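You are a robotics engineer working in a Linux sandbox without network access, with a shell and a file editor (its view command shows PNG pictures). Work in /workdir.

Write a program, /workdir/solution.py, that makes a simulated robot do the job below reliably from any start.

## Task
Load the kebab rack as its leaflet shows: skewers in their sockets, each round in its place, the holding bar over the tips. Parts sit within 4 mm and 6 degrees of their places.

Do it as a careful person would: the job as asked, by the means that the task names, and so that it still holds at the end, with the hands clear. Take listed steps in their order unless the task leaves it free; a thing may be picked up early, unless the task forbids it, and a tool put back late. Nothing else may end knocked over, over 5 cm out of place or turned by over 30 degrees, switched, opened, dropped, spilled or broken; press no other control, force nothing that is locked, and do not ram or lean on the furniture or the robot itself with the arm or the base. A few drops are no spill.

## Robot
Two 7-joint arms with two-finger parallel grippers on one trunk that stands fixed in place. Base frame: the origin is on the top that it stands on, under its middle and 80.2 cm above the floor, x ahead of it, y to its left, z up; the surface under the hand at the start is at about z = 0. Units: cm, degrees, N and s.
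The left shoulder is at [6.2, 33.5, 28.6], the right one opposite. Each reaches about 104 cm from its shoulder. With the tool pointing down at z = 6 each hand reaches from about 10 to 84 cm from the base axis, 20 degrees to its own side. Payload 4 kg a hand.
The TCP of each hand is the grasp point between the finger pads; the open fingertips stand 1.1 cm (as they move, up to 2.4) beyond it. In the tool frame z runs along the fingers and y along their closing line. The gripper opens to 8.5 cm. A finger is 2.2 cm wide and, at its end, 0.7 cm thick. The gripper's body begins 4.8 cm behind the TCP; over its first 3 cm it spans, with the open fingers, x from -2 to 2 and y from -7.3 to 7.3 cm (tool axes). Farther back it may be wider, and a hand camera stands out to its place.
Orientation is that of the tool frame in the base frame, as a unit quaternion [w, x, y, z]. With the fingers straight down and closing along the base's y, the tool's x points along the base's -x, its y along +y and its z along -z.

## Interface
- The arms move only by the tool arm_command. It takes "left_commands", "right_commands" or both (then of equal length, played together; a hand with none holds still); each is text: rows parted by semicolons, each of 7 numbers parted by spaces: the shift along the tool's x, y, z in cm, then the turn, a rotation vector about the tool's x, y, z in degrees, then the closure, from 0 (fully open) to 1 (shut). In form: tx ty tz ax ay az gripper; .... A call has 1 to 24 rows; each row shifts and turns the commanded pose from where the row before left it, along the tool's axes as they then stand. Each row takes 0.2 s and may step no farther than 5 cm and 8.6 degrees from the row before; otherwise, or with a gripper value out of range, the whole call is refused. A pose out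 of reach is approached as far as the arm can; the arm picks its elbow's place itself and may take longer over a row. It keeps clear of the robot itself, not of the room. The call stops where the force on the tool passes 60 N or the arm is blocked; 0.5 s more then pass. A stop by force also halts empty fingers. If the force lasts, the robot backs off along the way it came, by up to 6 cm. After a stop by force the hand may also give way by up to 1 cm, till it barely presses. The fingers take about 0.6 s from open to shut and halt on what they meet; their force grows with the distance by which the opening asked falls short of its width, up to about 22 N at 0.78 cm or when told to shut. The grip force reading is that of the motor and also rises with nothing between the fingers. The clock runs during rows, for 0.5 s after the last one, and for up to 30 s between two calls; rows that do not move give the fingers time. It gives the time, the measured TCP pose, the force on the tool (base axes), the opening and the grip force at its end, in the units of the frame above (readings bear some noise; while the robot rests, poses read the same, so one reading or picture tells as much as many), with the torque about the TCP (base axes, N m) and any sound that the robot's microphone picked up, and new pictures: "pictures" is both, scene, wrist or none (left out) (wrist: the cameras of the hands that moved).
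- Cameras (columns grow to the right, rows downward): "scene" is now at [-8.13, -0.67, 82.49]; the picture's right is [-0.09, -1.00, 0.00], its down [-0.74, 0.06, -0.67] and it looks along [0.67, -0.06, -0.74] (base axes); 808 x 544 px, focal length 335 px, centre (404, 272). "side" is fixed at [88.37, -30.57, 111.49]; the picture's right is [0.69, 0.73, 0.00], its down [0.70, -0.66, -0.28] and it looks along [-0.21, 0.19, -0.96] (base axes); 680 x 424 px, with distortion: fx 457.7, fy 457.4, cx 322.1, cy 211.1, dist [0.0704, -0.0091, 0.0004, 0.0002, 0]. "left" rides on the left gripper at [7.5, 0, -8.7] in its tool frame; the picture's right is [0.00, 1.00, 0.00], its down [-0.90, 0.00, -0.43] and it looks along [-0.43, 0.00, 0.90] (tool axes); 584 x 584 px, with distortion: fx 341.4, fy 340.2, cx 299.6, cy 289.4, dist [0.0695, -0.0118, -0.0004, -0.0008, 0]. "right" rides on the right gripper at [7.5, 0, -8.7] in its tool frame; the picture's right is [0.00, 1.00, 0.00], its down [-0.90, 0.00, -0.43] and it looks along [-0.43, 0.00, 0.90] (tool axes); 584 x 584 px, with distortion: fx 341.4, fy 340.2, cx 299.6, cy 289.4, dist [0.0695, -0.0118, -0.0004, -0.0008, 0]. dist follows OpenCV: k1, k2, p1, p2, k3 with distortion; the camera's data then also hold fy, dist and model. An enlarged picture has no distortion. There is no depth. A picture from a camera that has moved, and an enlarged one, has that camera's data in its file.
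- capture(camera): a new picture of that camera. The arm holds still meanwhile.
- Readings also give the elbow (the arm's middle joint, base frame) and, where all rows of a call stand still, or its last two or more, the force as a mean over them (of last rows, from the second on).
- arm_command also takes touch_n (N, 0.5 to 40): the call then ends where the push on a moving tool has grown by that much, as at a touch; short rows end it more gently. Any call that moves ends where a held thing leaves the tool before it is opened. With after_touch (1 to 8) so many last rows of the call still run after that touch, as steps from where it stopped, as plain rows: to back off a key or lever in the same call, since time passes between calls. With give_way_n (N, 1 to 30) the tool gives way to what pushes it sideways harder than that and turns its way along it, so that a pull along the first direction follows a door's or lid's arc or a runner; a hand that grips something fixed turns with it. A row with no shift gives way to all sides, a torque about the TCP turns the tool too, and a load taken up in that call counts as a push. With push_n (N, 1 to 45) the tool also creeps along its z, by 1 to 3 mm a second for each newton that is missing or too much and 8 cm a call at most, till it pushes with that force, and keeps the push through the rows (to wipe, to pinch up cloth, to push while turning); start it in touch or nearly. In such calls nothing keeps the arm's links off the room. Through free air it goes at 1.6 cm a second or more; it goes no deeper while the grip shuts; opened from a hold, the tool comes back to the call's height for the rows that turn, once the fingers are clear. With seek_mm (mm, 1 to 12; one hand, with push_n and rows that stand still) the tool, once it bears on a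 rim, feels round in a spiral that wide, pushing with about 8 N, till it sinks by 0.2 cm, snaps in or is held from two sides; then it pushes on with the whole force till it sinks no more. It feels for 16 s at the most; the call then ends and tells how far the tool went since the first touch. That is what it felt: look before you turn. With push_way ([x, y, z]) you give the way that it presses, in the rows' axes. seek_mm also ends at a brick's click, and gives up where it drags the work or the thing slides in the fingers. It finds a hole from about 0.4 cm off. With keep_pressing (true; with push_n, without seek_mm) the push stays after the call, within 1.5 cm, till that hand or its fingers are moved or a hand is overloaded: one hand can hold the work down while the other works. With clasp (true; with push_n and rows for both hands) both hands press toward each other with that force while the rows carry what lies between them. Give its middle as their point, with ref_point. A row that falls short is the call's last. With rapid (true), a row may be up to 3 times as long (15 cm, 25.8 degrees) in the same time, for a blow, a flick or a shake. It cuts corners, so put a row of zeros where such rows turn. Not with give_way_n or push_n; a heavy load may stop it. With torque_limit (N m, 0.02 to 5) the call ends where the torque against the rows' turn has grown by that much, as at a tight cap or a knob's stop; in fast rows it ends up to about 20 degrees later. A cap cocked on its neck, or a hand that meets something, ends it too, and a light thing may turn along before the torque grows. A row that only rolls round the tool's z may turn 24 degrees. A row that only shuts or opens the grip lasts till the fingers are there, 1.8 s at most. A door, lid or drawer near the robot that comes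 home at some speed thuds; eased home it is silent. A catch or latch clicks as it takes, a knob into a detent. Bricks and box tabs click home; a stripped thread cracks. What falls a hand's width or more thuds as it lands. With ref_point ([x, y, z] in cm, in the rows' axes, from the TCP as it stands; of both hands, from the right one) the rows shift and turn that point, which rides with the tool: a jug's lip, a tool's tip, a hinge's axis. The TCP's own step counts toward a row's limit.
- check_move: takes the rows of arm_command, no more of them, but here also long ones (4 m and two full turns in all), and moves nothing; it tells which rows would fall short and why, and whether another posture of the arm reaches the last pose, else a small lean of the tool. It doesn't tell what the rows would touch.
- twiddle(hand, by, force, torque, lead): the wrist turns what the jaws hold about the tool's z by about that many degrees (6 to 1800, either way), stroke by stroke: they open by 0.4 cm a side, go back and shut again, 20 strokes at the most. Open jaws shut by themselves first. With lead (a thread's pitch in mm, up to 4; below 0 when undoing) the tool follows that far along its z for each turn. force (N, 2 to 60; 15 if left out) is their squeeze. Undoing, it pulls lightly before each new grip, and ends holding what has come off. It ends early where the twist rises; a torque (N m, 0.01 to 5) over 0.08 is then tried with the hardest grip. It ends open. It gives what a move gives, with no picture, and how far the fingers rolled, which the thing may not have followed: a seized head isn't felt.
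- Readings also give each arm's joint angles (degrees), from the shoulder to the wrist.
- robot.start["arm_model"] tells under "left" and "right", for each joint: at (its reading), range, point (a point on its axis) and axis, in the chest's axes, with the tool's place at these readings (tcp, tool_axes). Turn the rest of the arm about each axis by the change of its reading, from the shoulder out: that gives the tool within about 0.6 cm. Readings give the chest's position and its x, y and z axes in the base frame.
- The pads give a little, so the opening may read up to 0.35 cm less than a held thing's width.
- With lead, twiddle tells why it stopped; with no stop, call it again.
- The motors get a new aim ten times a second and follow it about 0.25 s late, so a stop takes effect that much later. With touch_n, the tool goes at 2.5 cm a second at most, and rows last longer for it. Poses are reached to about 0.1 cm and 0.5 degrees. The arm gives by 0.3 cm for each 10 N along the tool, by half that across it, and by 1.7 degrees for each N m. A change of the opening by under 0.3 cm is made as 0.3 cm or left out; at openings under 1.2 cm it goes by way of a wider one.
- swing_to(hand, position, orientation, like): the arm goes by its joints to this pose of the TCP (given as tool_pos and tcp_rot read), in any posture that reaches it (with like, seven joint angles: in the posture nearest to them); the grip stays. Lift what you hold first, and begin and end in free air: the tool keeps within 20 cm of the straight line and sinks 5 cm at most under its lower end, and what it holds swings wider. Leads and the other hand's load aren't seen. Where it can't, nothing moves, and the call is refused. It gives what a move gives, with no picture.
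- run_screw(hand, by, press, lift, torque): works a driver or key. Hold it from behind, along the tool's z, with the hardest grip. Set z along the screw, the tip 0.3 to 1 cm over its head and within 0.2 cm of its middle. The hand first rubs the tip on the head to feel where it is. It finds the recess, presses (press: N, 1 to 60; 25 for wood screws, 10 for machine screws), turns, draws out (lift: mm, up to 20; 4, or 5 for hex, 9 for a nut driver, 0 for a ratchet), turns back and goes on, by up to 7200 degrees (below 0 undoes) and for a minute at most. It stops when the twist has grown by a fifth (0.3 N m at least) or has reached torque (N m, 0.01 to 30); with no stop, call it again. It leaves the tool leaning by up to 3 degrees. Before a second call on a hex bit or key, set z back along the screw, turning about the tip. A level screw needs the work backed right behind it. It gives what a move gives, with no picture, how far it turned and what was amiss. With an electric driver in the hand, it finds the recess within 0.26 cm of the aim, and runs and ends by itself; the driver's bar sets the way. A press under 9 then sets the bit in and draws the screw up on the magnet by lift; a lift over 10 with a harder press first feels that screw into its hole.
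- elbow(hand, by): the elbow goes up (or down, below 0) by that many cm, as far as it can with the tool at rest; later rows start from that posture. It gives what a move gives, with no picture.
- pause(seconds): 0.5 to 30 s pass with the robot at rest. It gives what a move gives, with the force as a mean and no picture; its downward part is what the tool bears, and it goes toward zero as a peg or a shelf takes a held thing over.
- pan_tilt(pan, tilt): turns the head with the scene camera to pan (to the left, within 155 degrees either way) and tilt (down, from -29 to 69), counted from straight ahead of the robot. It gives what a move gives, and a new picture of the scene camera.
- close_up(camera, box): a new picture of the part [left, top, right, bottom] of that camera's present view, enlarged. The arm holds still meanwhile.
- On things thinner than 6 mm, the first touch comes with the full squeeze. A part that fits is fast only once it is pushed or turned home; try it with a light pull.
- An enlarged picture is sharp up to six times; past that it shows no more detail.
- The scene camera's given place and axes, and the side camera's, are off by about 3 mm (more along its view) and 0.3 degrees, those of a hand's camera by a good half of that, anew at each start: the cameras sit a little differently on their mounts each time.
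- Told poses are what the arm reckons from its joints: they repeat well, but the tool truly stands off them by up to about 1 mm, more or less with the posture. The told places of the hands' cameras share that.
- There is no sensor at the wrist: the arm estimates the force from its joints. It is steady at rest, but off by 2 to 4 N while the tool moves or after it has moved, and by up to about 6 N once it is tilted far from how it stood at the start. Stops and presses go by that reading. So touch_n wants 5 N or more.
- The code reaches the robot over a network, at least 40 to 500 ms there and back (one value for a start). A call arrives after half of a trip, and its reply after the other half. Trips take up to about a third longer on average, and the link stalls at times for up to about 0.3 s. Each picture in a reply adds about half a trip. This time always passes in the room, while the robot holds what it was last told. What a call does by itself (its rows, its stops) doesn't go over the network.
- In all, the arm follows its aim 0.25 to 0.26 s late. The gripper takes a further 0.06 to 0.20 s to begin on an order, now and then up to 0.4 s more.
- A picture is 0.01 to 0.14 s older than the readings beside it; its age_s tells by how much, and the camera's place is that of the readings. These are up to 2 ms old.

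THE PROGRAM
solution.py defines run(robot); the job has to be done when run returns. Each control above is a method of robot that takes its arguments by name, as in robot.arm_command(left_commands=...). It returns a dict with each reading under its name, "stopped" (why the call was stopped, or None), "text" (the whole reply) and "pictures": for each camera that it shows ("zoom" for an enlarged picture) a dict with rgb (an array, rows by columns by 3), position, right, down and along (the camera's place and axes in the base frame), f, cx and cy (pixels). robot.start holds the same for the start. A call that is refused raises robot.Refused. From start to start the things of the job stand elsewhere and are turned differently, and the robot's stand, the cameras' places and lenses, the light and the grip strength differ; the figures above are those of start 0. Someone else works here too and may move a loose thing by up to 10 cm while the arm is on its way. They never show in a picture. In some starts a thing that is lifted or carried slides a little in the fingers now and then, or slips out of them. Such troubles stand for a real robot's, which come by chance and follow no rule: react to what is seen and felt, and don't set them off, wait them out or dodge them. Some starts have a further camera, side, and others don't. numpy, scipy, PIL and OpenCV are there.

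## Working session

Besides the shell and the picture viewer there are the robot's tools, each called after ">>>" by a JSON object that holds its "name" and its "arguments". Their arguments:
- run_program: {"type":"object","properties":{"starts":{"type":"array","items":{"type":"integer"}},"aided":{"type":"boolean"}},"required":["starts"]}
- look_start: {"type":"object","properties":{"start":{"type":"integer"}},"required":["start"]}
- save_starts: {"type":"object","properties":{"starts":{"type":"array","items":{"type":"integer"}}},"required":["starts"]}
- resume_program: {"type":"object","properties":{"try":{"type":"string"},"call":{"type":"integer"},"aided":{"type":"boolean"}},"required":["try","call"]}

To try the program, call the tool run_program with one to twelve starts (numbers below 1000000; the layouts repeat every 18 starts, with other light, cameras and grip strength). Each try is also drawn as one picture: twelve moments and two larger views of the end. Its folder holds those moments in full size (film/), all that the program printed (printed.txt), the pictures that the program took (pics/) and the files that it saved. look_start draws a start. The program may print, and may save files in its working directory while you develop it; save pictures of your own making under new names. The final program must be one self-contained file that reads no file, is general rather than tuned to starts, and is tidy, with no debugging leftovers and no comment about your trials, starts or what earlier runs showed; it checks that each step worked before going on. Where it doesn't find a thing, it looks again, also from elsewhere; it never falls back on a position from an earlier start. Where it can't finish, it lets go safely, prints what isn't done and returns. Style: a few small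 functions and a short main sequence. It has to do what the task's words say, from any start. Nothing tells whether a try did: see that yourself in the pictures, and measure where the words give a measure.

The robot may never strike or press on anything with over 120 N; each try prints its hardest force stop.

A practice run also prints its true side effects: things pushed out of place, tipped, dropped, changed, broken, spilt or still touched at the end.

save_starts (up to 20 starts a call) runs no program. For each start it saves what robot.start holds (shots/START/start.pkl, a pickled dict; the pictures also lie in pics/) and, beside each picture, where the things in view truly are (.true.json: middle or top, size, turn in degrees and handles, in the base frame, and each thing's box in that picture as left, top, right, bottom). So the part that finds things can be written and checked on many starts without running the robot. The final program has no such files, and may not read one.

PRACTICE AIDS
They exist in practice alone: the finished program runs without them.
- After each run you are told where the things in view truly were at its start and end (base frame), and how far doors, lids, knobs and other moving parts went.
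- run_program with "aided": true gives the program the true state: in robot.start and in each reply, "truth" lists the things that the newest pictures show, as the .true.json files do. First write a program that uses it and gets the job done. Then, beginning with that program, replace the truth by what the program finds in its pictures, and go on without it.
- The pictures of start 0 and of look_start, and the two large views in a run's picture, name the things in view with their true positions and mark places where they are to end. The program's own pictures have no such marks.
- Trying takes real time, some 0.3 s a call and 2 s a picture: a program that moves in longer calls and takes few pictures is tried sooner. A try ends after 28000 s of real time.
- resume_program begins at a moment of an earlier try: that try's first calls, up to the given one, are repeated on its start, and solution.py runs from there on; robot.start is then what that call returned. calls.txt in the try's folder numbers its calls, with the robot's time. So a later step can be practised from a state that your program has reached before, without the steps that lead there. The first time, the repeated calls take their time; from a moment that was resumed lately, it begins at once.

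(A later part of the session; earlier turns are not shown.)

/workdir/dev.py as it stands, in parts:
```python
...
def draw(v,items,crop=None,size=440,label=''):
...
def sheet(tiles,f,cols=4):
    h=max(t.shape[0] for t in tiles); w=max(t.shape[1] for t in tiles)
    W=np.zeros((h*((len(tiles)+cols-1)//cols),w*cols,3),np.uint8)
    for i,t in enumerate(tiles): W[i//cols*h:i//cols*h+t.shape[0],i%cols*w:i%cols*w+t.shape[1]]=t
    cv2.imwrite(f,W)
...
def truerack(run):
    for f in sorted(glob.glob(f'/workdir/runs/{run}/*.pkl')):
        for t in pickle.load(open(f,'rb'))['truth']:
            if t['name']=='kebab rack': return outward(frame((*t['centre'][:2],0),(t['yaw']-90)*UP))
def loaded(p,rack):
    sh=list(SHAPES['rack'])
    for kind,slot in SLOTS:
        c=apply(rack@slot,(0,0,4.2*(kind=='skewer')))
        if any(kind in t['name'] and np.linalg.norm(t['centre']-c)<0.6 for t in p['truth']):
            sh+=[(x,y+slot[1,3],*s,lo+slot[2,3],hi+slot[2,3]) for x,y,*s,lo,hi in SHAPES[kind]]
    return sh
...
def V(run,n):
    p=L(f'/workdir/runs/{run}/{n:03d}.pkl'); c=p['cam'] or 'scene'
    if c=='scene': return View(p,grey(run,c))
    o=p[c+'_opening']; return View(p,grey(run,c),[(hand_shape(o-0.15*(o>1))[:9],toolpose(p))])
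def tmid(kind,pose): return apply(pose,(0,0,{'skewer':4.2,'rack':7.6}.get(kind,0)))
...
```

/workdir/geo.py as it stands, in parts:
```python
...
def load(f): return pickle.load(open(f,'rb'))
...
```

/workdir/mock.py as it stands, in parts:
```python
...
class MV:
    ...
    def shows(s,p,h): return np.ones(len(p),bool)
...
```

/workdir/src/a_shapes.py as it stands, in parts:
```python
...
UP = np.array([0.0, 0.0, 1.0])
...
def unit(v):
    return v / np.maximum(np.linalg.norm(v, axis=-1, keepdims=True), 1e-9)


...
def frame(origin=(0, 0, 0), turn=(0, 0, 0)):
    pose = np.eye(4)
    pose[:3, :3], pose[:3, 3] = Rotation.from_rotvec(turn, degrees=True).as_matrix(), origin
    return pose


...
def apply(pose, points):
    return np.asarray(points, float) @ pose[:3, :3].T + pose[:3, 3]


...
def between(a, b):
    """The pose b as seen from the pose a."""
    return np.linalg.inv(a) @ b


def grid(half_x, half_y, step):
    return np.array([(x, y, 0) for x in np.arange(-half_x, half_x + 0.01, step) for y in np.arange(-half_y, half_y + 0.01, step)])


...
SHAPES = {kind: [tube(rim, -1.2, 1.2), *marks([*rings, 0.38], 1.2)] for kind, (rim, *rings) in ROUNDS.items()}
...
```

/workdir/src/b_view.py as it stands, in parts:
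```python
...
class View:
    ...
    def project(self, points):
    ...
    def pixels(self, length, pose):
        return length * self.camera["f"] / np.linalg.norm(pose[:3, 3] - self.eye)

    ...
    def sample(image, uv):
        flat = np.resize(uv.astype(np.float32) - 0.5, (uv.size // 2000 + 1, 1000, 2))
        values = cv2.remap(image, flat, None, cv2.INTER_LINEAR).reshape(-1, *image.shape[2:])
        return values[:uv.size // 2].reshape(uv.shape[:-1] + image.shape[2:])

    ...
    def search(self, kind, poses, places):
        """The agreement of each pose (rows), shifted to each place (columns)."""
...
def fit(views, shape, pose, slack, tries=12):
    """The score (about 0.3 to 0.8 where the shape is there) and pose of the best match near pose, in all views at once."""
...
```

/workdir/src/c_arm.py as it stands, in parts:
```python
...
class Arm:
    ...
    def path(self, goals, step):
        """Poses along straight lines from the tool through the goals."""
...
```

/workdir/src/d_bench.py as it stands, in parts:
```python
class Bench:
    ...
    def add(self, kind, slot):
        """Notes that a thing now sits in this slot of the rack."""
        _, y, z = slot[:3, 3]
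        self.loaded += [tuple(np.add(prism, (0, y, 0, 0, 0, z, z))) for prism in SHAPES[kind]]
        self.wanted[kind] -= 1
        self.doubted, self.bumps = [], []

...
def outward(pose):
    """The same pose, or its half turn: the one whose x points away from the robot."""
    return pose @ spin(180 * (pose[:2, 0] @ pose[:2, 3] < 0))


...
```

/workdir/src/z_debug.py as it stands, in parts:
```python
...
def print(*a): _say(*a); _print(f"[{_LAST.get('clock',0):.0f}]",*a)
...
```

View /workdir/v/show.png

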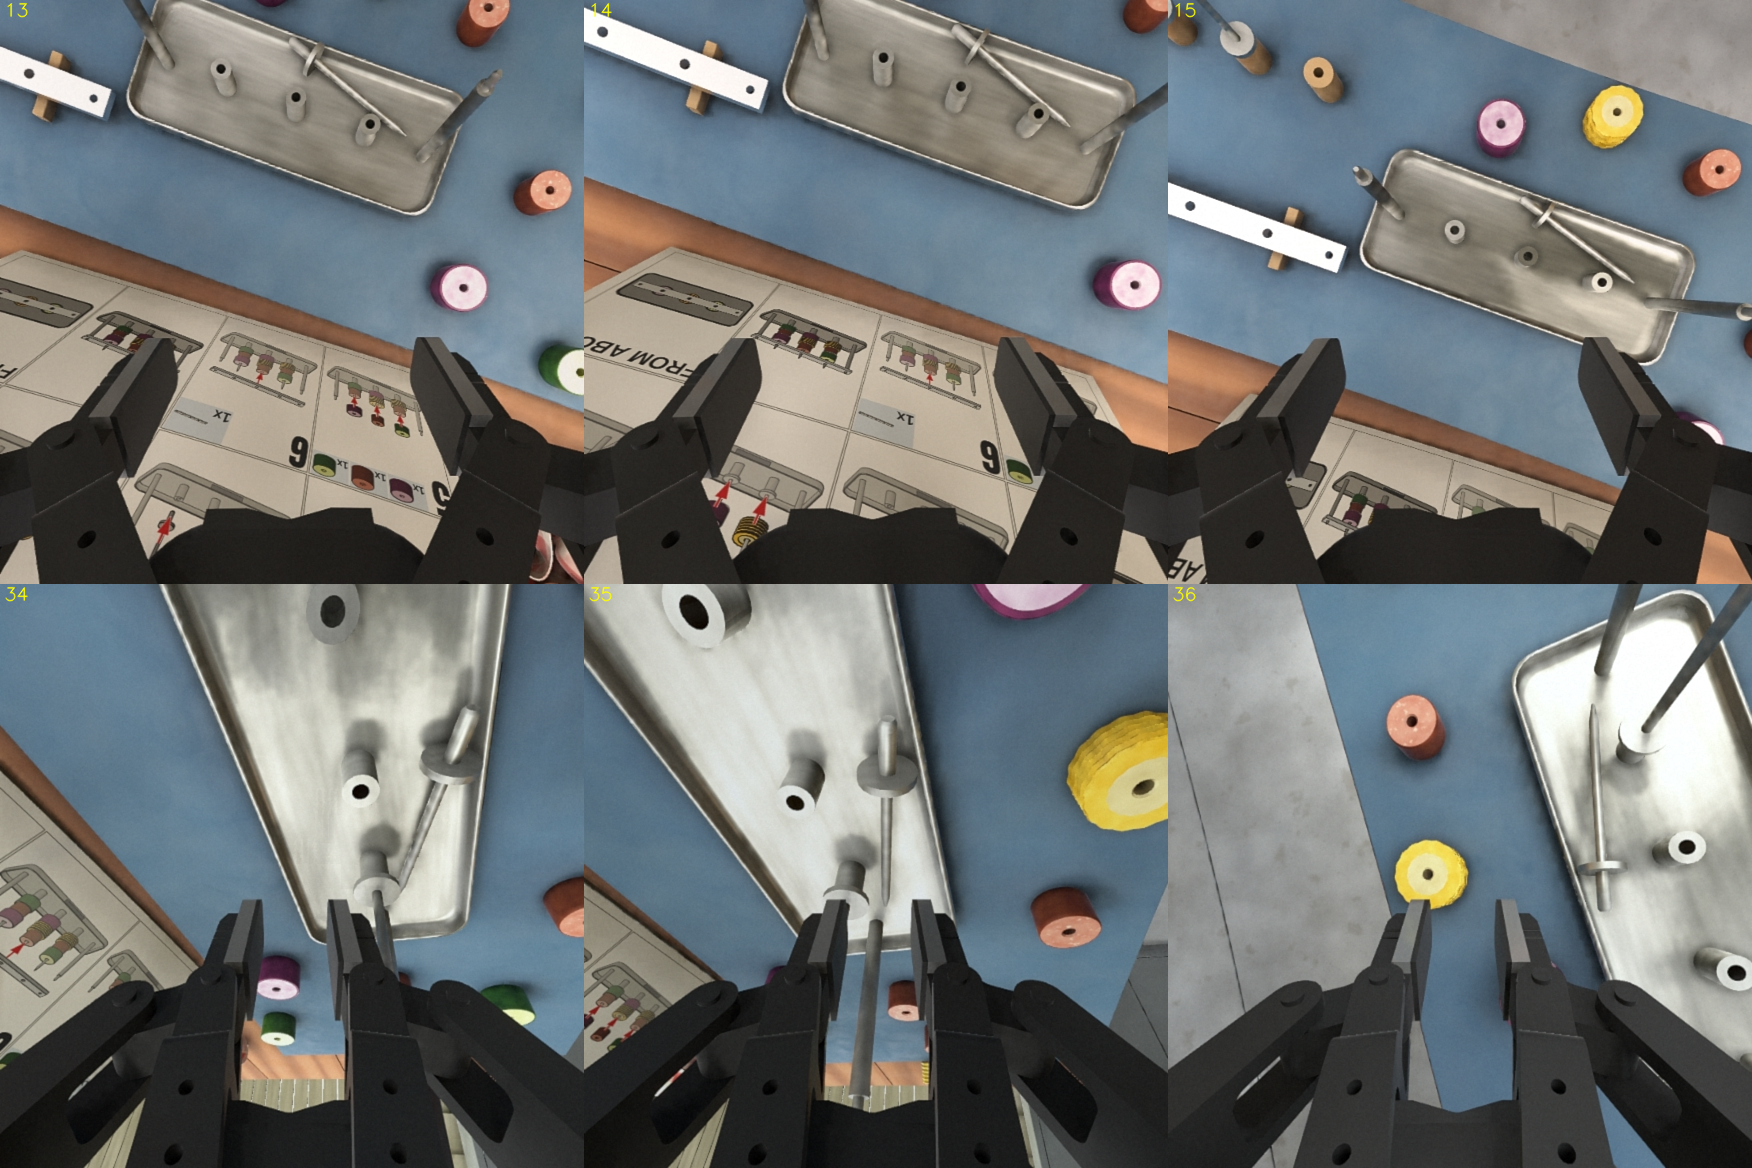

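```bash
cd /workdir && cat > t21.py <<'E'
from dev import *
import os
out=[]
for d in sorted(glob.glob('runs/0[12][3-9]_*')):
    run=os.path.basename(d)
    if not os.path.exists(d+'/pics/000_left.png'): continue
    for f in sorted(glob.glob(d+'/[0-9]*.pkl')):
        p=pickle.load(open(f,'rb'))
        if p.get('cam') not in('left','right') or 'dist' not in p: continue
        n=int(os.path.basename(f)[:3])
        for t in p['truth']:
            if 'skewer' in t['name'] and t['tilt']>40 and t['centre'][2]<6:
                out.append((run,n,p['cam'],tuple(t['centre']),t['yaw'],t['tilt']))
from itertools import groupby
k=lambda o:(o[0],o[3],o[4],o[5])
for key,g in groupby(sorted(out,key=k),k): print(key,[o[1] for o in g])
pickle.dump(out,open('v/lying.pkl','wb'))
E
python t21.py
```

```text
('016_start14', (53.1, 8.1, 2.9), 108.0, 83) [18, 19, 20, 22, 24, 25, 30, 35, 40, 41, 42, 43, 44, 49, 50, 51, 52, 53, 58, 59, 60, 61, 62, 67, 68, 69, 70, 71, 76, 77, 78, 79, 80, 85, 86, 87, 88, 89, 94, 95, 96, 97, 98, 103, 104, 105, 106, 107, 112, 113, 114, 115, 116, 121, 122, 123, 124]
('017_start5', (57.4, 33.7, 2.5), -22.0, 88) [31, 32, 37, 38, 39, 41, 42, 43, 44, 46, 47, 48, 53, 54, 55, 57, 70, 71, 72, 74]
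('019_start19', (51.4, 5.2, 2.8), -52.0, 89) [25, 26, 27]
('019_start19', (51.4, 5.2, 2.8), -51.0, 89) [75]
('019_start19', (51.4, 5.3, 2.8), -52.0, 89) [28, 30, 31, 32, 37, 42, 43, 48, 49, 54, 55, 56, 61, 62, 63, 68, 69, 70]
('019_start19', (58.8, 3.2, 3.1), 143.0, 81) [13, 14, 15, 16, 18, 19, 20, 25, 26, 27, 28]
('019_start19', (59.1, 3.3, 3.0), 134.0, 82) [68, 69, 70, 75]
('019_start19', (59.2, 3.2, 3.0), 136.0, 82) [30, 31, 32, 37, 42, 43, 48, 49, 54, 55, 56, 61, 62, 63]
('019_start24', (59.6, 20.4, 2.3), -150.0, 96) [87]
('019_start24', (59.8, 20.5, 2.3), -147.0, 97) [33, 38, 39, 40, 42, 43, 44, 49, 50, 51, 56, 57, 58, 63, 64, 65, 70, 71, 76, 81, 82]
('019_start24', (60.0, 20.0, 2.3), -146.0, 97) [13, 14, 15, 16, 18, 19, 20, 25, 26, 27, 28, 29, 31]
('019_start24', (61.5, 27.0, 3.0), 145.0, 85) [87]
('019_start24', (61.9, 26.7, 3.1), 5.0, 79) [25, 26, 27, 28, 29, 31, 33, 38, 39, 40, 42, 43, 44, 49, 50, 51, 56, 57, 58, 63, 64, 65, 70, 71, 76, 81, 82]
('019_start31', (46.9, 14.1, 2.3), 2.0, 97) [89]
('019_start31', (46.9, 14.1, 2.3), 3.0, 97) [47, 48, 49, 54, 55, 56, 61, 62, 63, 68, 69, 70, 75, 76, 77, 82, 83, 84]
('019_start31', (47.2, 14.1, 2.3), 4.0, 97) [29, 30, 31, 32, 33, 34, 35, 36, 37, 38, 40, 41, 42]
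('019_start31', (58.2, 5.7, 2.3), -146.0, 96) [89]
('019_start31', (58.2, 5.7, 2.3), -146.0, 97) [75, 76, 77, 82, 83, 84]
('019_start31', (58.5, 4.5, 4.1), 167.0, 71) [17, 18, 19, 20, 22, 23, 24, 29, 30, 31, 32, 33, 34, 35, 36, 37, 38]
('019_start31', (58.5, 4.5, 4.1), 168.0, 71) [40, 41, 42, 47, 48, 49, 54, 55, 56]
('019_start31', (58.6, 4.5, 4.1), 168.0, 71) [61, 62, 63, 68, 69, 70]
('024_start127', (53.3, -7.5, 2.3), -48.0, 97) [11, 12, 13, 14, 15, 16, 17]
('024_start127', (55.2, 19.3, 1.9), 132.0, 97) [27, 28, 29, 30, 31]
('024_start127', (67.1, 4.2, 1.9), 176.0, 97) [18, 19, 20]
('024_start13', (24.8, 19.1, 1.9), 52.0, 96) [41, 42, 43, 44, 46, 47, 48, 49, 50, 51, 52, 53, 54, 55, 56, 57, 58, 59, 60]
('024_start13', (36.3, 29.9, 1.9), 45.0, 97) [36, 37, 38, 39, 40]
('024_start13', (52.1, 14.0, 2.3), 37.0, 97) [24, 25, 26, 27, 28, 29, 30]
('024_start13', (52.5, 25.5, 1.9), 50.0, 97) [31, 32, 33, 34, 35]
('024_start13', (54.0, 14.4, 3.2), -56.0, 79) [46, 47, 48, 49, 50, 51, 52, 53, 54, 55, 56, 57, 58, 59, 60]
('024_start13', (58.6, 3.7, 4.5), 155.0, 66) [11, 12, 13, 14, 15, 16, 17]
('024_start24', (61.6, 8.8, 2.3), -15.0, 97) [11, 12, 13, 14, 15, 16, 17, 18, 19, 20, 21, 22, 24, 26, 28, 29, 30, 31, 32, 33, 34, 35, 36, 37, 38, 39, 40, 41, 42, 43]
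('024_start24', (75.4, 33.9, 1.9), 174.0, 97) [32, 33, 34, 35, 36, 37, 38, 39, 40, 41, 42, 43]
('024_start35', (60.7, -7.9, 2.3), -24.0, 97) [24, 25, 26, 27, 28, 29, 30, 31, 33, 34, 35, 36, 37, 38, 39, 40]
('024_start35', (61.1, -7.7, 2.3), -27.0, 97) [41, 42, 43, 44, 45, 46, 47, 48, 49, 50, 51, 52, 53, 54, 55, 56, 57, 58, 59, 60, 61, 62, 63, 64, 65, 66, 67, 68, 69, 70, 71, 72, 74, 75, 76, 77, 78, 79, 80, 81, 82, 83, 84, 85, 86, 87, 88, 90]
('024_start35', (66.5, 1.7, 2.7), 105.0, 86) [11, 12, 13, 14, 15, 16, 17]
```

```bash
cd /workdir && cat >> dev.py <<'E'
def skpose(t,flip=0):
    a=np.radians(t['yaw']-90+180*flip); tl=np.radians(t['tilt'])
    z=np.array([np.cos(a)*np.sin(tl),np.sin(a)*np.sin(tl),np.cos(tl)]); x=unit(np.cross(UP,z)); P=np.eye(4)
    P[:3,:3]=np.c_[x,np.cross(z,x),z]; P[:3,3]=np.array(t['centre'])-4.2*z; return P
def lyingin(v): return [t for t in v.camera['truth'] if 'skewer' in t['name'] and t['tilt']>40 and t['centre'][2]<6]
E
cat > t22.py <<'E'
from dev import *
import sys
tiles=[]
for run,n in [('024_start24',13),('024_start24',14),('024_start24',35),('024_start24',36),('024_start13',26),('024_start13',27),('024_start13',32),('024_start13',37),('024_start35',24),('024_start35',11),('024_start127',11),('024_start127',27)]:
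    v=V(run,n)
    t=lyingin(v)[0]
    best=max(((fit([v],SHAPES['skewer'],skpose(t,f),np.array([.2,.2,.2,1,1,0,0,0]),4),f) for f in (0,1)),key=lambda o:o[0][0])
    (s,p),f=best
    print(run,n,f,round(s,2),between(skpose(t,f),p)[:3,3])
    tiles.append(draw(v,[(SHAPES['skewer'],p)],label=f'{run} {n} {s:.2f}'))
sheet(tiles,'v/a.png')
E
python t22.py
```

```text
024_start24 13 0 0.26 [-0.17  0.04 -0.12]
024_start24 14 0 0.24 [-0.02  0.   -0.22]
024_start24 35 0 0.37 [-0.13 -0.06 -0.27]
024_start24 36 0 0.31 [0.19 0.2  0.12]
024_start13 26 0 0.19 [-0.13 -0.11  0.04]
024_start13 27 0 0.17 [ 0.35  0.14 -0.03]
024_start13 32 0 0.31 [-0.16  0.07  0.  ]
024_start13 37 0 0.15 [ 0.08 -0.    0.01]
024_start35 24 0 0.08 [-0.1   0.02  0.06]
024_start35 11 1 0.04 [ 0.07 -0.03  0.01]
024_start127 11 0 0.19 [-0.05 -0.11  0.08]
024_start127 27 1 0.02 [-0.05  0.05  0.03]
```

View /workdir/v/a.png

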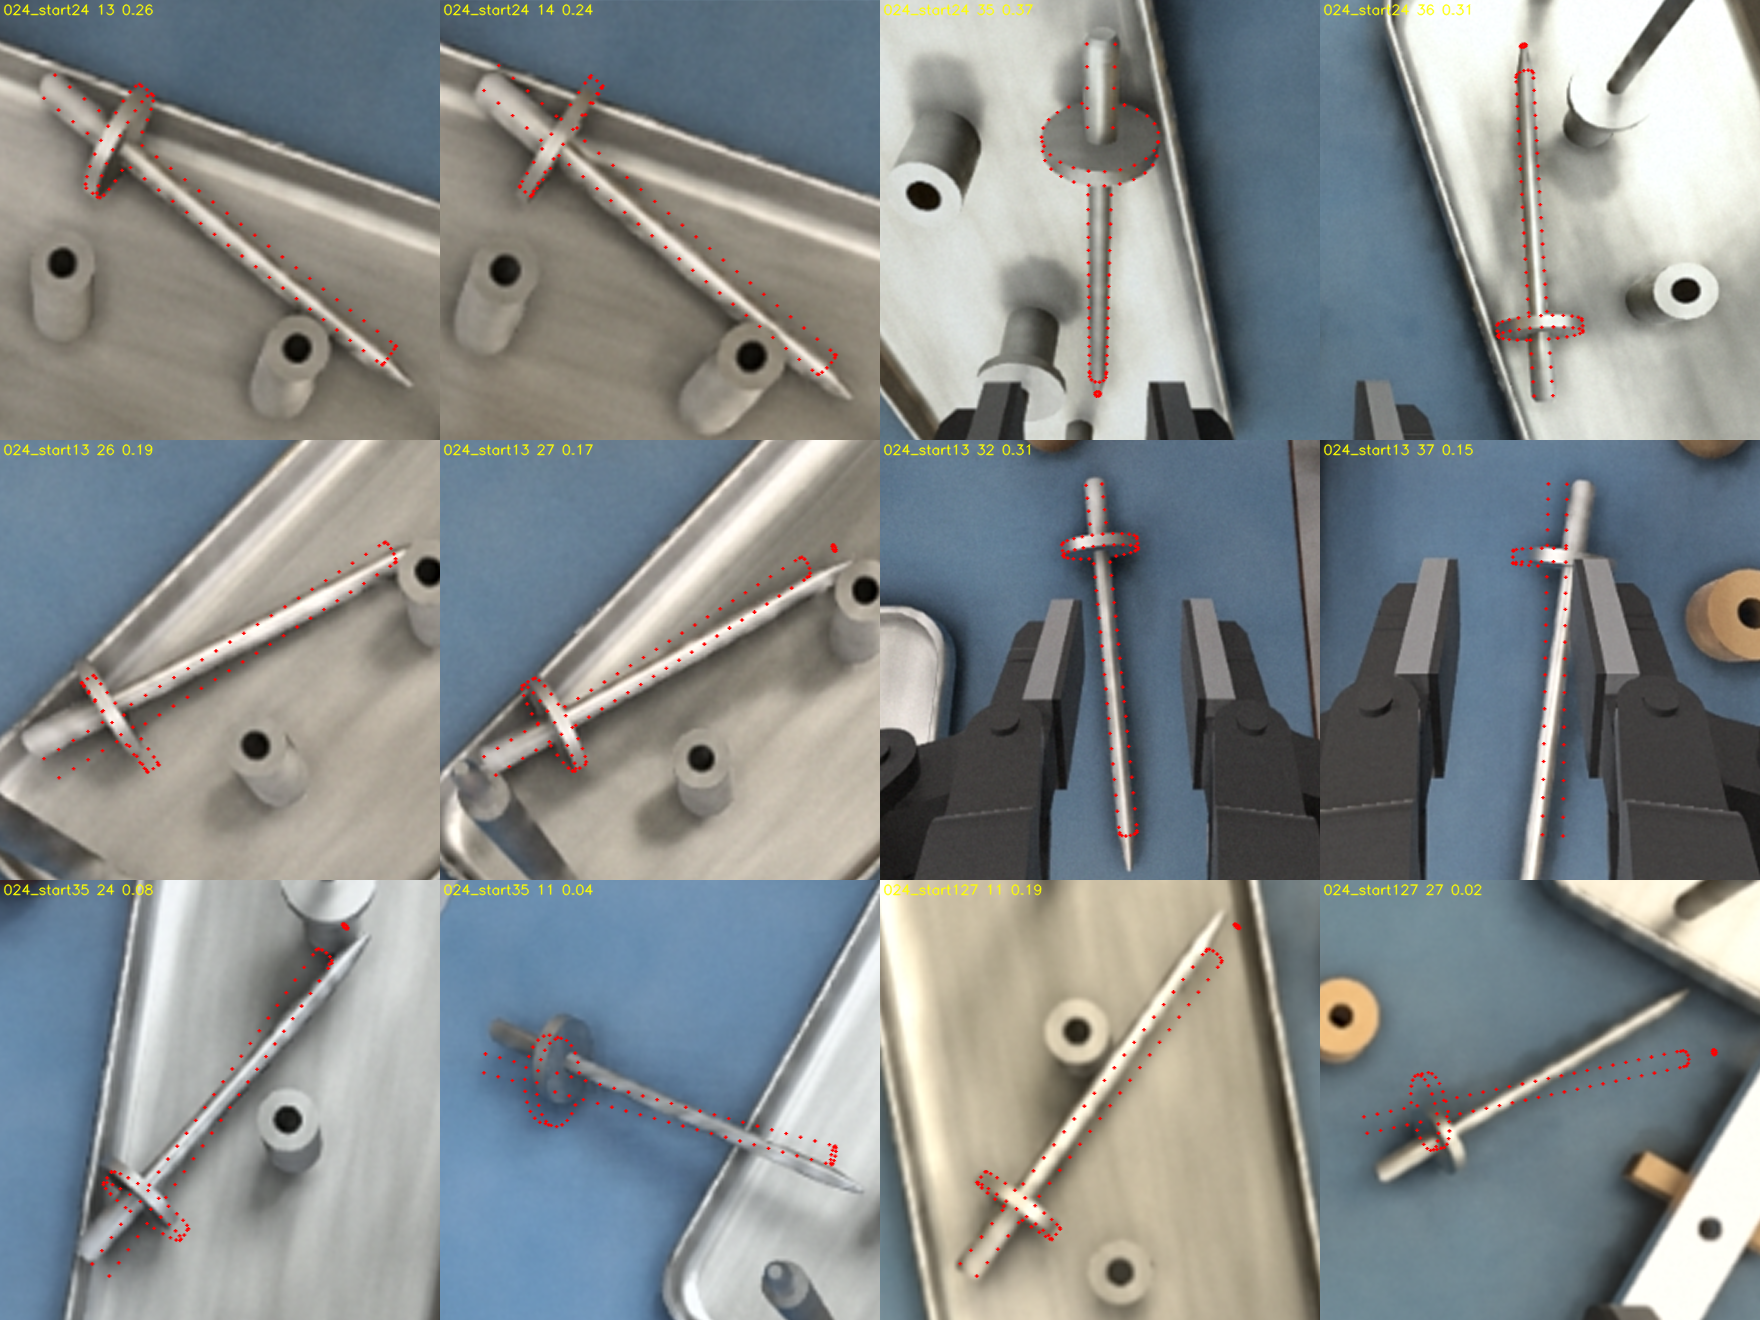

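```bash
cd /workdir && cat > t23.py <<'E'
# builds the test set of lying skewers: pairs of views with accurately fitted poses
from dev import *
import sys,os
out=pickle.load(open('v/lying.pkl','rb'))
from itertools import groupby
k=lambda o:(o[0],o[3],o[4],o[5])
res=[]; tiles=[]
for key,g in groupby(sorted(out,key=k),k):
    run,c,yaw,tl=key; ns=[o[1] for o in g]
    vs=[];seen=set()
    for n in ns:
        v=V(run,n); e=tuple(v.eye.round(0))
        pts=np.array(c)+grid(5,5,5)
        if e in seen or v.shows(pts,v.hiding).mean()<0.75 or np.linalg.norm(v.eye-c)>50: continue
        seen.add(e); vs.append((n,v))
        if len(vs)==4: break
    if not vs: continue
    t=dict(centre=c,tilt=tl)
    poses=[skpose(dict(t,yaw=a)) for a in range(0,360,3)]
    sc=[]
    for P in poses:
        s=0
        for n,v in vs:
            s+=v.search('skewer',[frame(-P[:3,3]*(1-UP))@P],grid(.3,.3,.3)+P[:3,3]*(1-UP)).max()
        sc.append(s)
    best=max((fit([v for n,v in vs],SHAPES['skewer'],poses[i],np.array([.2,.2,.2,2,2,0,0,0]),4) for i in np.argsort(sc)[-3:]),key=first)
    print(key,[n for n,v in vs],round(best[0],2),tmid('skewer',best[1])-c,flush=True)
    res.append((run,[n for n,v in vs],best[1],c,tl))
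    tiles.append(draw(vs[0][1],[(SHAPES['skewer'],best[1])],size=300,label=f'{len(res)-1} {run} {vs[0][0]} {best[0]:.2f}'))
pickle.dump(res,open('v/lying2.pkl','wb'))
sheet(tiles,'v/a.png',6)
E
time python t23.py | tail -40 | cut -c1-130
```

```text
('016_start14', (53.1, 8.1, 2.9), 108.0, 83) [42, 43, 60] 0.25 [-0.13 -0.22 -0.03]
('019_start19', (51.4, 5.2, 2.8), -52.0, 89) [25] 0.2 [-0.07  0.16  0.16]
('019_start19', (51.4, 5.2, 2.8), -51.0, 89) [75] 0.2 [ 0.2  -0.1   0.01]
('019_start19', (51.4, 5.3, 2.8), -52.0, 89) [28, 30, 54, 61] 0.14 [ 0.02 -0.05 -0.01]
('019_start19', (58.8, 3.2, 3.1), 143.0, 81) [13, 16, 18, 25] 0.14 [-0.06  0.03 -0.08]
('019_start19', (59.1, 3.3, 3.0), 134.0, 82) [68, 75] 0.23 [-0.06  0.01 -0.03]
('019_start19', (59.2, 3.2, 3.0), 136.0, 82) [30, 54, 61] 0.21 [-0.08  0.18 -0.1 ]
('019_start24', (59.6, 20.4, 2.3), -150.0, 96) [87] 0.15 [ 0.15 -0.04  0.3 ]
('019_start24', (59.8, 20.5, 2.3), -147.0, 97) [33, 40, 42, 49] 0.15 [-0.01  0.16 -0.34]
('019_start24', (60.0, 20.0, 2.3), -146.0, 97) [13, 16, 18, 25] 0.17 [ 0.23 -0.19 -0.08]
('019_start24', (61.5, 27.0, 3.0), 145.0, 85) [87] 0.19 [-0.03 -0.    0.15]
('019_start24', (61.9, 26.7, 3.1), 5.0, 79) [25, 27, 29, 31] 0.11 [-0.11 -0.04  0.42]
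('019_start31', (46.9, 14.1, 2.3), 2.0, 97) [89] 0.21 [-0.18 -0.22  0.32]
('019_start31', (46.9, 14.1, 2.3), 3.0, 97) [47, 54, 61, 68] 0.19 [ 0.09 -0.02  0.19]
('019_start31', (47.2, 14.1, 2.3), 4.0, 97) [29, 38, 40] 0.12 [-0.19  0.18 -0.07]
('019_start31', (58.2, 5.7, 2.3), -146.0, 96) [89] 0.05 [ 0.01  0.23 -0.13]
('019_start31', (58.2, 5.7, 2.3), -146.0, 97) [75, 82] 0.05 [ 0.04 -0.12 -0.12]
('019_start31', (58.5, 4.5, 4.1), 167.0, 71) [17, 20, 22, 29] 0.21 [-0.04 -0.12 -0.01]
('019_start31', (58.5, 4.5, 4.1), 168.0, 71) [40, 41, 47, 54] 0.12 [ 0.04 -0.12 -0.14]
('019_start31', (58.6, 4.5, 4.1), 168.0, 71) [61, 68] 0.17 [-0.01 -0.09  0.09]
('024_start127', (53.3, -7.5, 2.3), -48.0, 97) [11, 12, 13, 14] 0.2 [ 0.02 -0.06 -0.09]
('024_start127', (55.2, 19.3, 1.9), 132.0, 97) [27, 28] 0.2 [-0.02  0.02 -0.24]
('024_start13', (24.8, 19.1, 1.9), 52.0, 96) [54, 55, 56, 57] 0.21 [-0.01 -0.08 -0.13]
('024_start13', (36.3, 29.9, 1.9), 45.0, 97) [38, 39] 0.29 [ 0.11 -0.02  0.1 ]
('024_start13', (52.1, 14.0, 2.3), 37.0, 97) [24, 25, 26, 27] 0.27 [ 0.02 -0.03 -0.15]
('024_start13', (52.5, 25.5, 1.9), 50.0, 97) [33, 34] 0.26 [-0.01 -0.12 -0.13]
('024_start13', (54.0, 14.4, 3.2), -56.0, 79) [46, 47, 48, 49] 0.23 [-0.03  0.2  -0.27]
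('024_start13', (58.6, 3.7, 4.5), 155.0, 66) [11, 12, 13, 14] 0.26 [ 0.19 -0.01 -0.01]
('024_start24', (61.6, 8.8, 2.3), -15.0, 97) [11, 12, 13, 14] 0.14 [-0.21 -0.05  0.58]
('024_start24', (75.4, 33.9, 1.9), 174.0, 97) [32, 33] 0.2 [ 0.11  0.06 -0.  ]
('024_start35', (60.7, -7.9, 2.3), -24.0, 97) [24, 25, 26, 31] 0.28 [-0.09 -0.25 -0.03]
('024_start35', (61.1, -7.7, 2.3), -27.0, 97) [41, 42, 43, 52] 0.22 [-0.06 -0.17  0.08]
('024_start35', (66.5, 1.7, 2.7), 105.0, 86) [11, 12, 13, 14] 0.21 [-0.14 -0.18  0.15]
real	3m44.155s
user	3m5.091s
sys	0m0.841s
```

View /workdir/v/a.png

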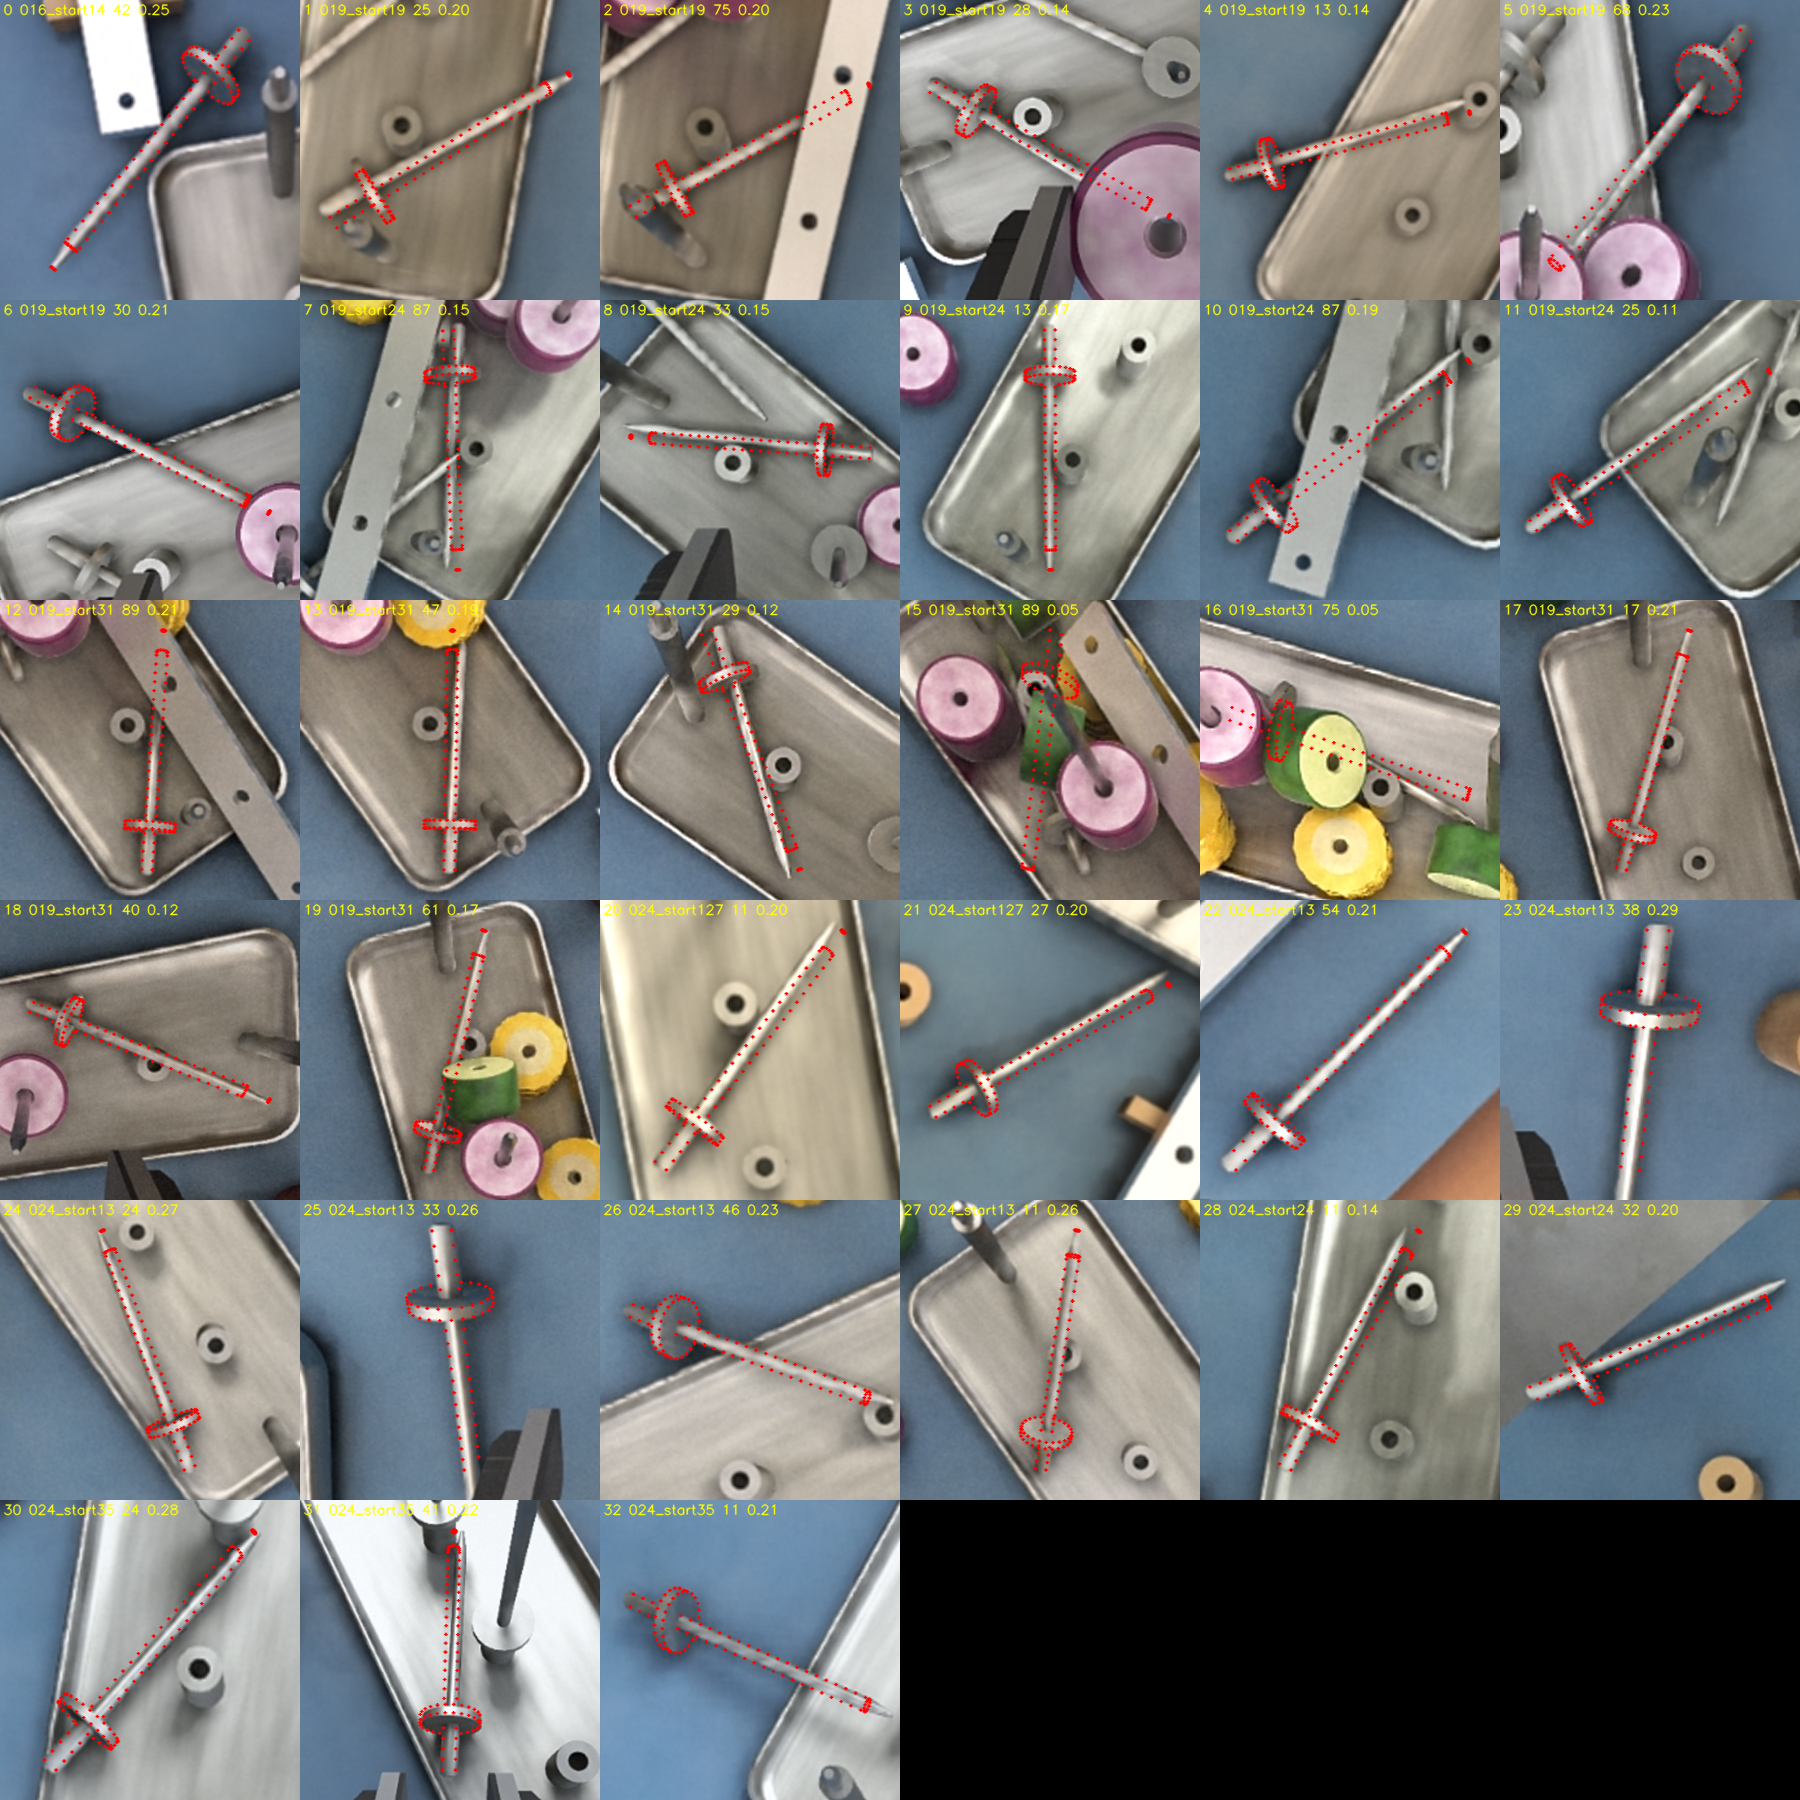

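```bash
cd /workdir && cat > t24.py <<'E'
from dev import *
res=pickle.load(open('v/lying2.pkl','rb')); tiles=[]
for i,(run,ns,P,c,tl) in enumerate(res):
    if i in (1,2,7,10,12,15,16,19,5,3): continue
    for n in ns[:2]:
        v=V(run,n); eye=apply(np.linalg.inv(P),v.eye); side=unit(np.cross(UP,eye))
        zz,ss=np.meshgrid(np.arange(-4,12.5,.04),np.arange(-2,2,.04))
        pts=apply(P,zz[...,None]*UP+ss[...,None]*side)
        im=v.sample(np.float32(v.camera['rgb'][:,:,::-1]),v.project(pts)).clip(0,255).astype(np.uint8).copy()
        cv2.putText(im,f'{i} {n} {v.pixels(.6,P):.0f}px',(200,12),0,0.4,(0,255,255),1,cv2.LINE_AA)
        tiles.append(im)
sheet(tiles,'v/a.png',4)
E
python t24.py
```

```text
(no output)
```

View /workdir/v/a.png

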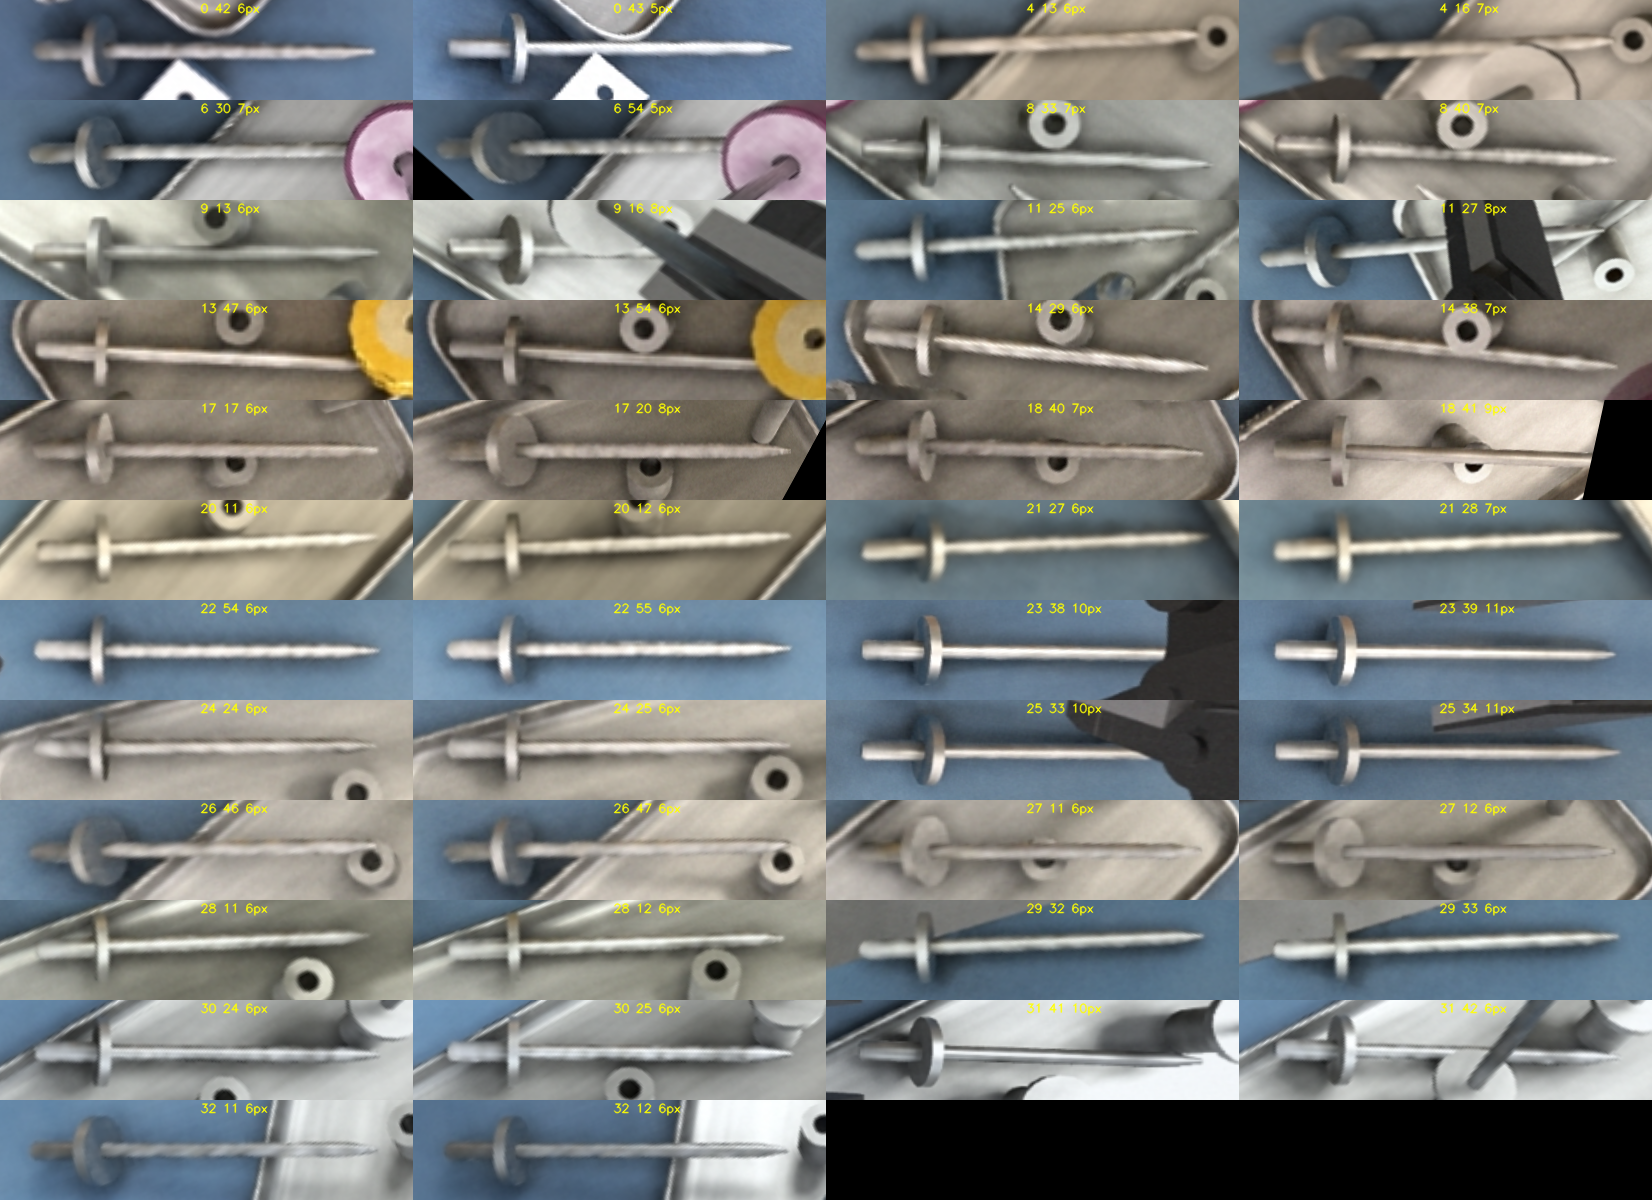

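```bash
cd /workdir && cat >> dev.py <<'E'
def known(v,run,but=None):
    """shapes and poses of the things at their ordinary places, from the truth"""
    out=[]; rack=truerack(run)
    for t in v.camera['truth']:
        c=np.array(t['centre'],float); nm=t['name']
        if nm=='kebab rack': rack=outward(frame((*c[:2],0),(t['yaw']-90)*UP))
        if but is not None and np.linalg.norm(c-but)<0.8: continue
        if 'skewer' in nm and t['tilt']<5 and c[2]<8: out.append((SHAPES['held up'],frame(c-4.2*UP)))
        elif 'round' in nm and t['tilt']%180<5 and c[2]<3.5: out.append((SHAPES[nm.split()[0]],frame(c)))
        elif 'bar' in nm and t['tilt']<5 and c[2]<5: out.append((SHAPES['bar'],frame(c,(t['yaw']-90)*UP)))
    return out,rack,loaded(v.camera,rack)
PAIRS=[('024_start127',12,11),('024_start127',14,13),('024_start127',28,27),('024_start127',30,29),('024_start127',19,18),
('024_start13',12,11),('024_start13',14,13),('024_start13',25,24),('024_start13',27,26),('024_start13',32,31),('024_start13',34,33),('024_start13',37,36),('024_start13',39,38),('024_start13',47,46),('024_start13',49,48),('024_start13',51,50),('024_start13',55,54),
('024_start24',12,11),('024_start24',14,13),('024_start24',16,15),('024_start24',18,17),('024_start24',33,32),('024_start24',35,34),('024_start24',37,36),
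('024_start35',12,11),('024_start35',14,13),('024_start35',25,24),('024_start35',42,41)]
E
python - <<'E'
from dev import *
for run,a,b in PAIRS:
    va,vb=V(run,a),V(run,b)
    print(run,a,b,va.camera['cam'],vb.camera['cam'],va.eye,np.linalg.norm(va.eye-vb.eye).round(1),[(t['centre'],t['tilt'],bool(va.shows(np.array([t['centre']],float),va.hiding)[0])) for t in lyingin(va)])
E
```

```text
024_start127 12 11 left left [45.   -1.7  33.64] 7.0 [([53.3, -7.5, 2.3], 97, True)]
024_start127 14 13 left left [44.29  8.49 33.68] 7.0 [([53.3, -7.5, 2.3], 97, True)]
024_start127 28 27 left left [55.89 23.65 33.67] 7.2 [([55.2, 19.3, 1.9], 97, True)]
024_start127 30 29 left left [54.86 21.3  22.09] 8.1 [([55.2, 19.3, 1.9], 97, True)]
024_start127 19 18 left left [67.27  3.68 22.09] 7.1 [([67.1, 4.2, 1.9], 97, True)]
024_start13 12 11 left left [50.23  3.24 33.54] 7.1 [([58.6, 3.7, 4.5], 66, True)]
024_start13 14 13 left left [48.51 13.38 33.69] 6.9 [([58.6, 3.7, 4.5], 66, True)]
024_start13 25 24 left left [44.96  7.89 33.62] 7.1 [([52.1, 14.0, 2.3], 97, True)]
024_start13 27 26 right right [37.15 10.86 33.52] 7.0 [([52.1, 14.0, 2.3], 97, True)]
024_start13 32 31 left left [54.22 25.   21.83] 7.1 [([52.5, 25.5, 1.9], 97, True)]
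024_start13 34 33 left left [46.53 31.91 20.41] 6.8 [([52.5, 25.5, 1.9], 97, True)]
024_start13 37 36 right right [35.06 29.31 21.84] 7.1 [([36.3, 29.9, 1.9], 97, True)]
024_start13 39 38 right right [31.82 35.95 21.11] 7.1 [([36.3, 29.9, 1.9], 97, True)]
024_start13 47 46 left left [47.23 10.42 33.57] 7.0 [([24.8, 19.1, 1.9], 96, False), ([54.0, 14.4, 3.2], 79, True)]
024_start13 49 48 left left [46.69  5.57 33.59] 7.2 [([24.8, 19.1, 1.9], 96, False), ([54.0, 14.4, 3.2], 79, True)]
024_start13 51 50 left left [53.92 28.27 12.93] 7.0 [([24.8, 19.1, 1.9], 96, False), ([54.0, 14.4, 3.2], 79, True)]
024_start13 55 54 right right [23.78  5.7  33.59] 7.0 [([24.8, 19.1, 1.9], 96, True), ([54.0, 14.4, 3.2], 79, False)]
024_start24 12 11 left left [47.46 13.1  33.62] 7.1 [([61.6, 8.8, 2.3], 97, True)]
024_start24 14 13 right right [40.12 13.71 33.53] 7.2 [([61.6, 8.8, 2.3], 97, True)]
024_start24 16 15 right right [56.49 10.78 33.64] 7.0 [([61.6, 8.8, 2.3], 97, True)]
024_start24 18 17 right right [ 51.31 -15.33  33.6 ] 7.1 [([61.6, 8.8, 2.3], 97, False)]
024_start24 33 32 left left [63.41 38.71 33.65] 7.0 [([61.6, 8.8, 2.3], 97, True), ([75.4, 33.9, 1.9], 97, True)]
024_start24 35 34 left left [65.46 20.55 17.28] 7.1 [([61.6, 8.8, 2.3], 97, True), ([75.4, 33.9, 1.9], 97, False)]
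024_start24 37 36 left left [60.87 14.73 23.  ] 7.2 [([61.6, 8.8, 2.3], 97, True), ([75.4, 33.9, 1.9], 97, False)]
024_start35 12 11 left left [59.86 10.96 33.62] 7.1 [([66.5, 1.7, 2.7], 86, True)]
024_start35 14 13 left left [60.95  0.02 33.64] 7.1 [([66.5, 1.7, 2.7], 86, True)]
024_start35 25 24 left left [47.44  0.22 33.54] 7.1 [([60.7, -7.9, 2.3], 97, True)]
024_start35 42 41 left left [53.89  8.4  34.64] 18.0 [([61.1, -7.7, 2.3], 97, True)]
```

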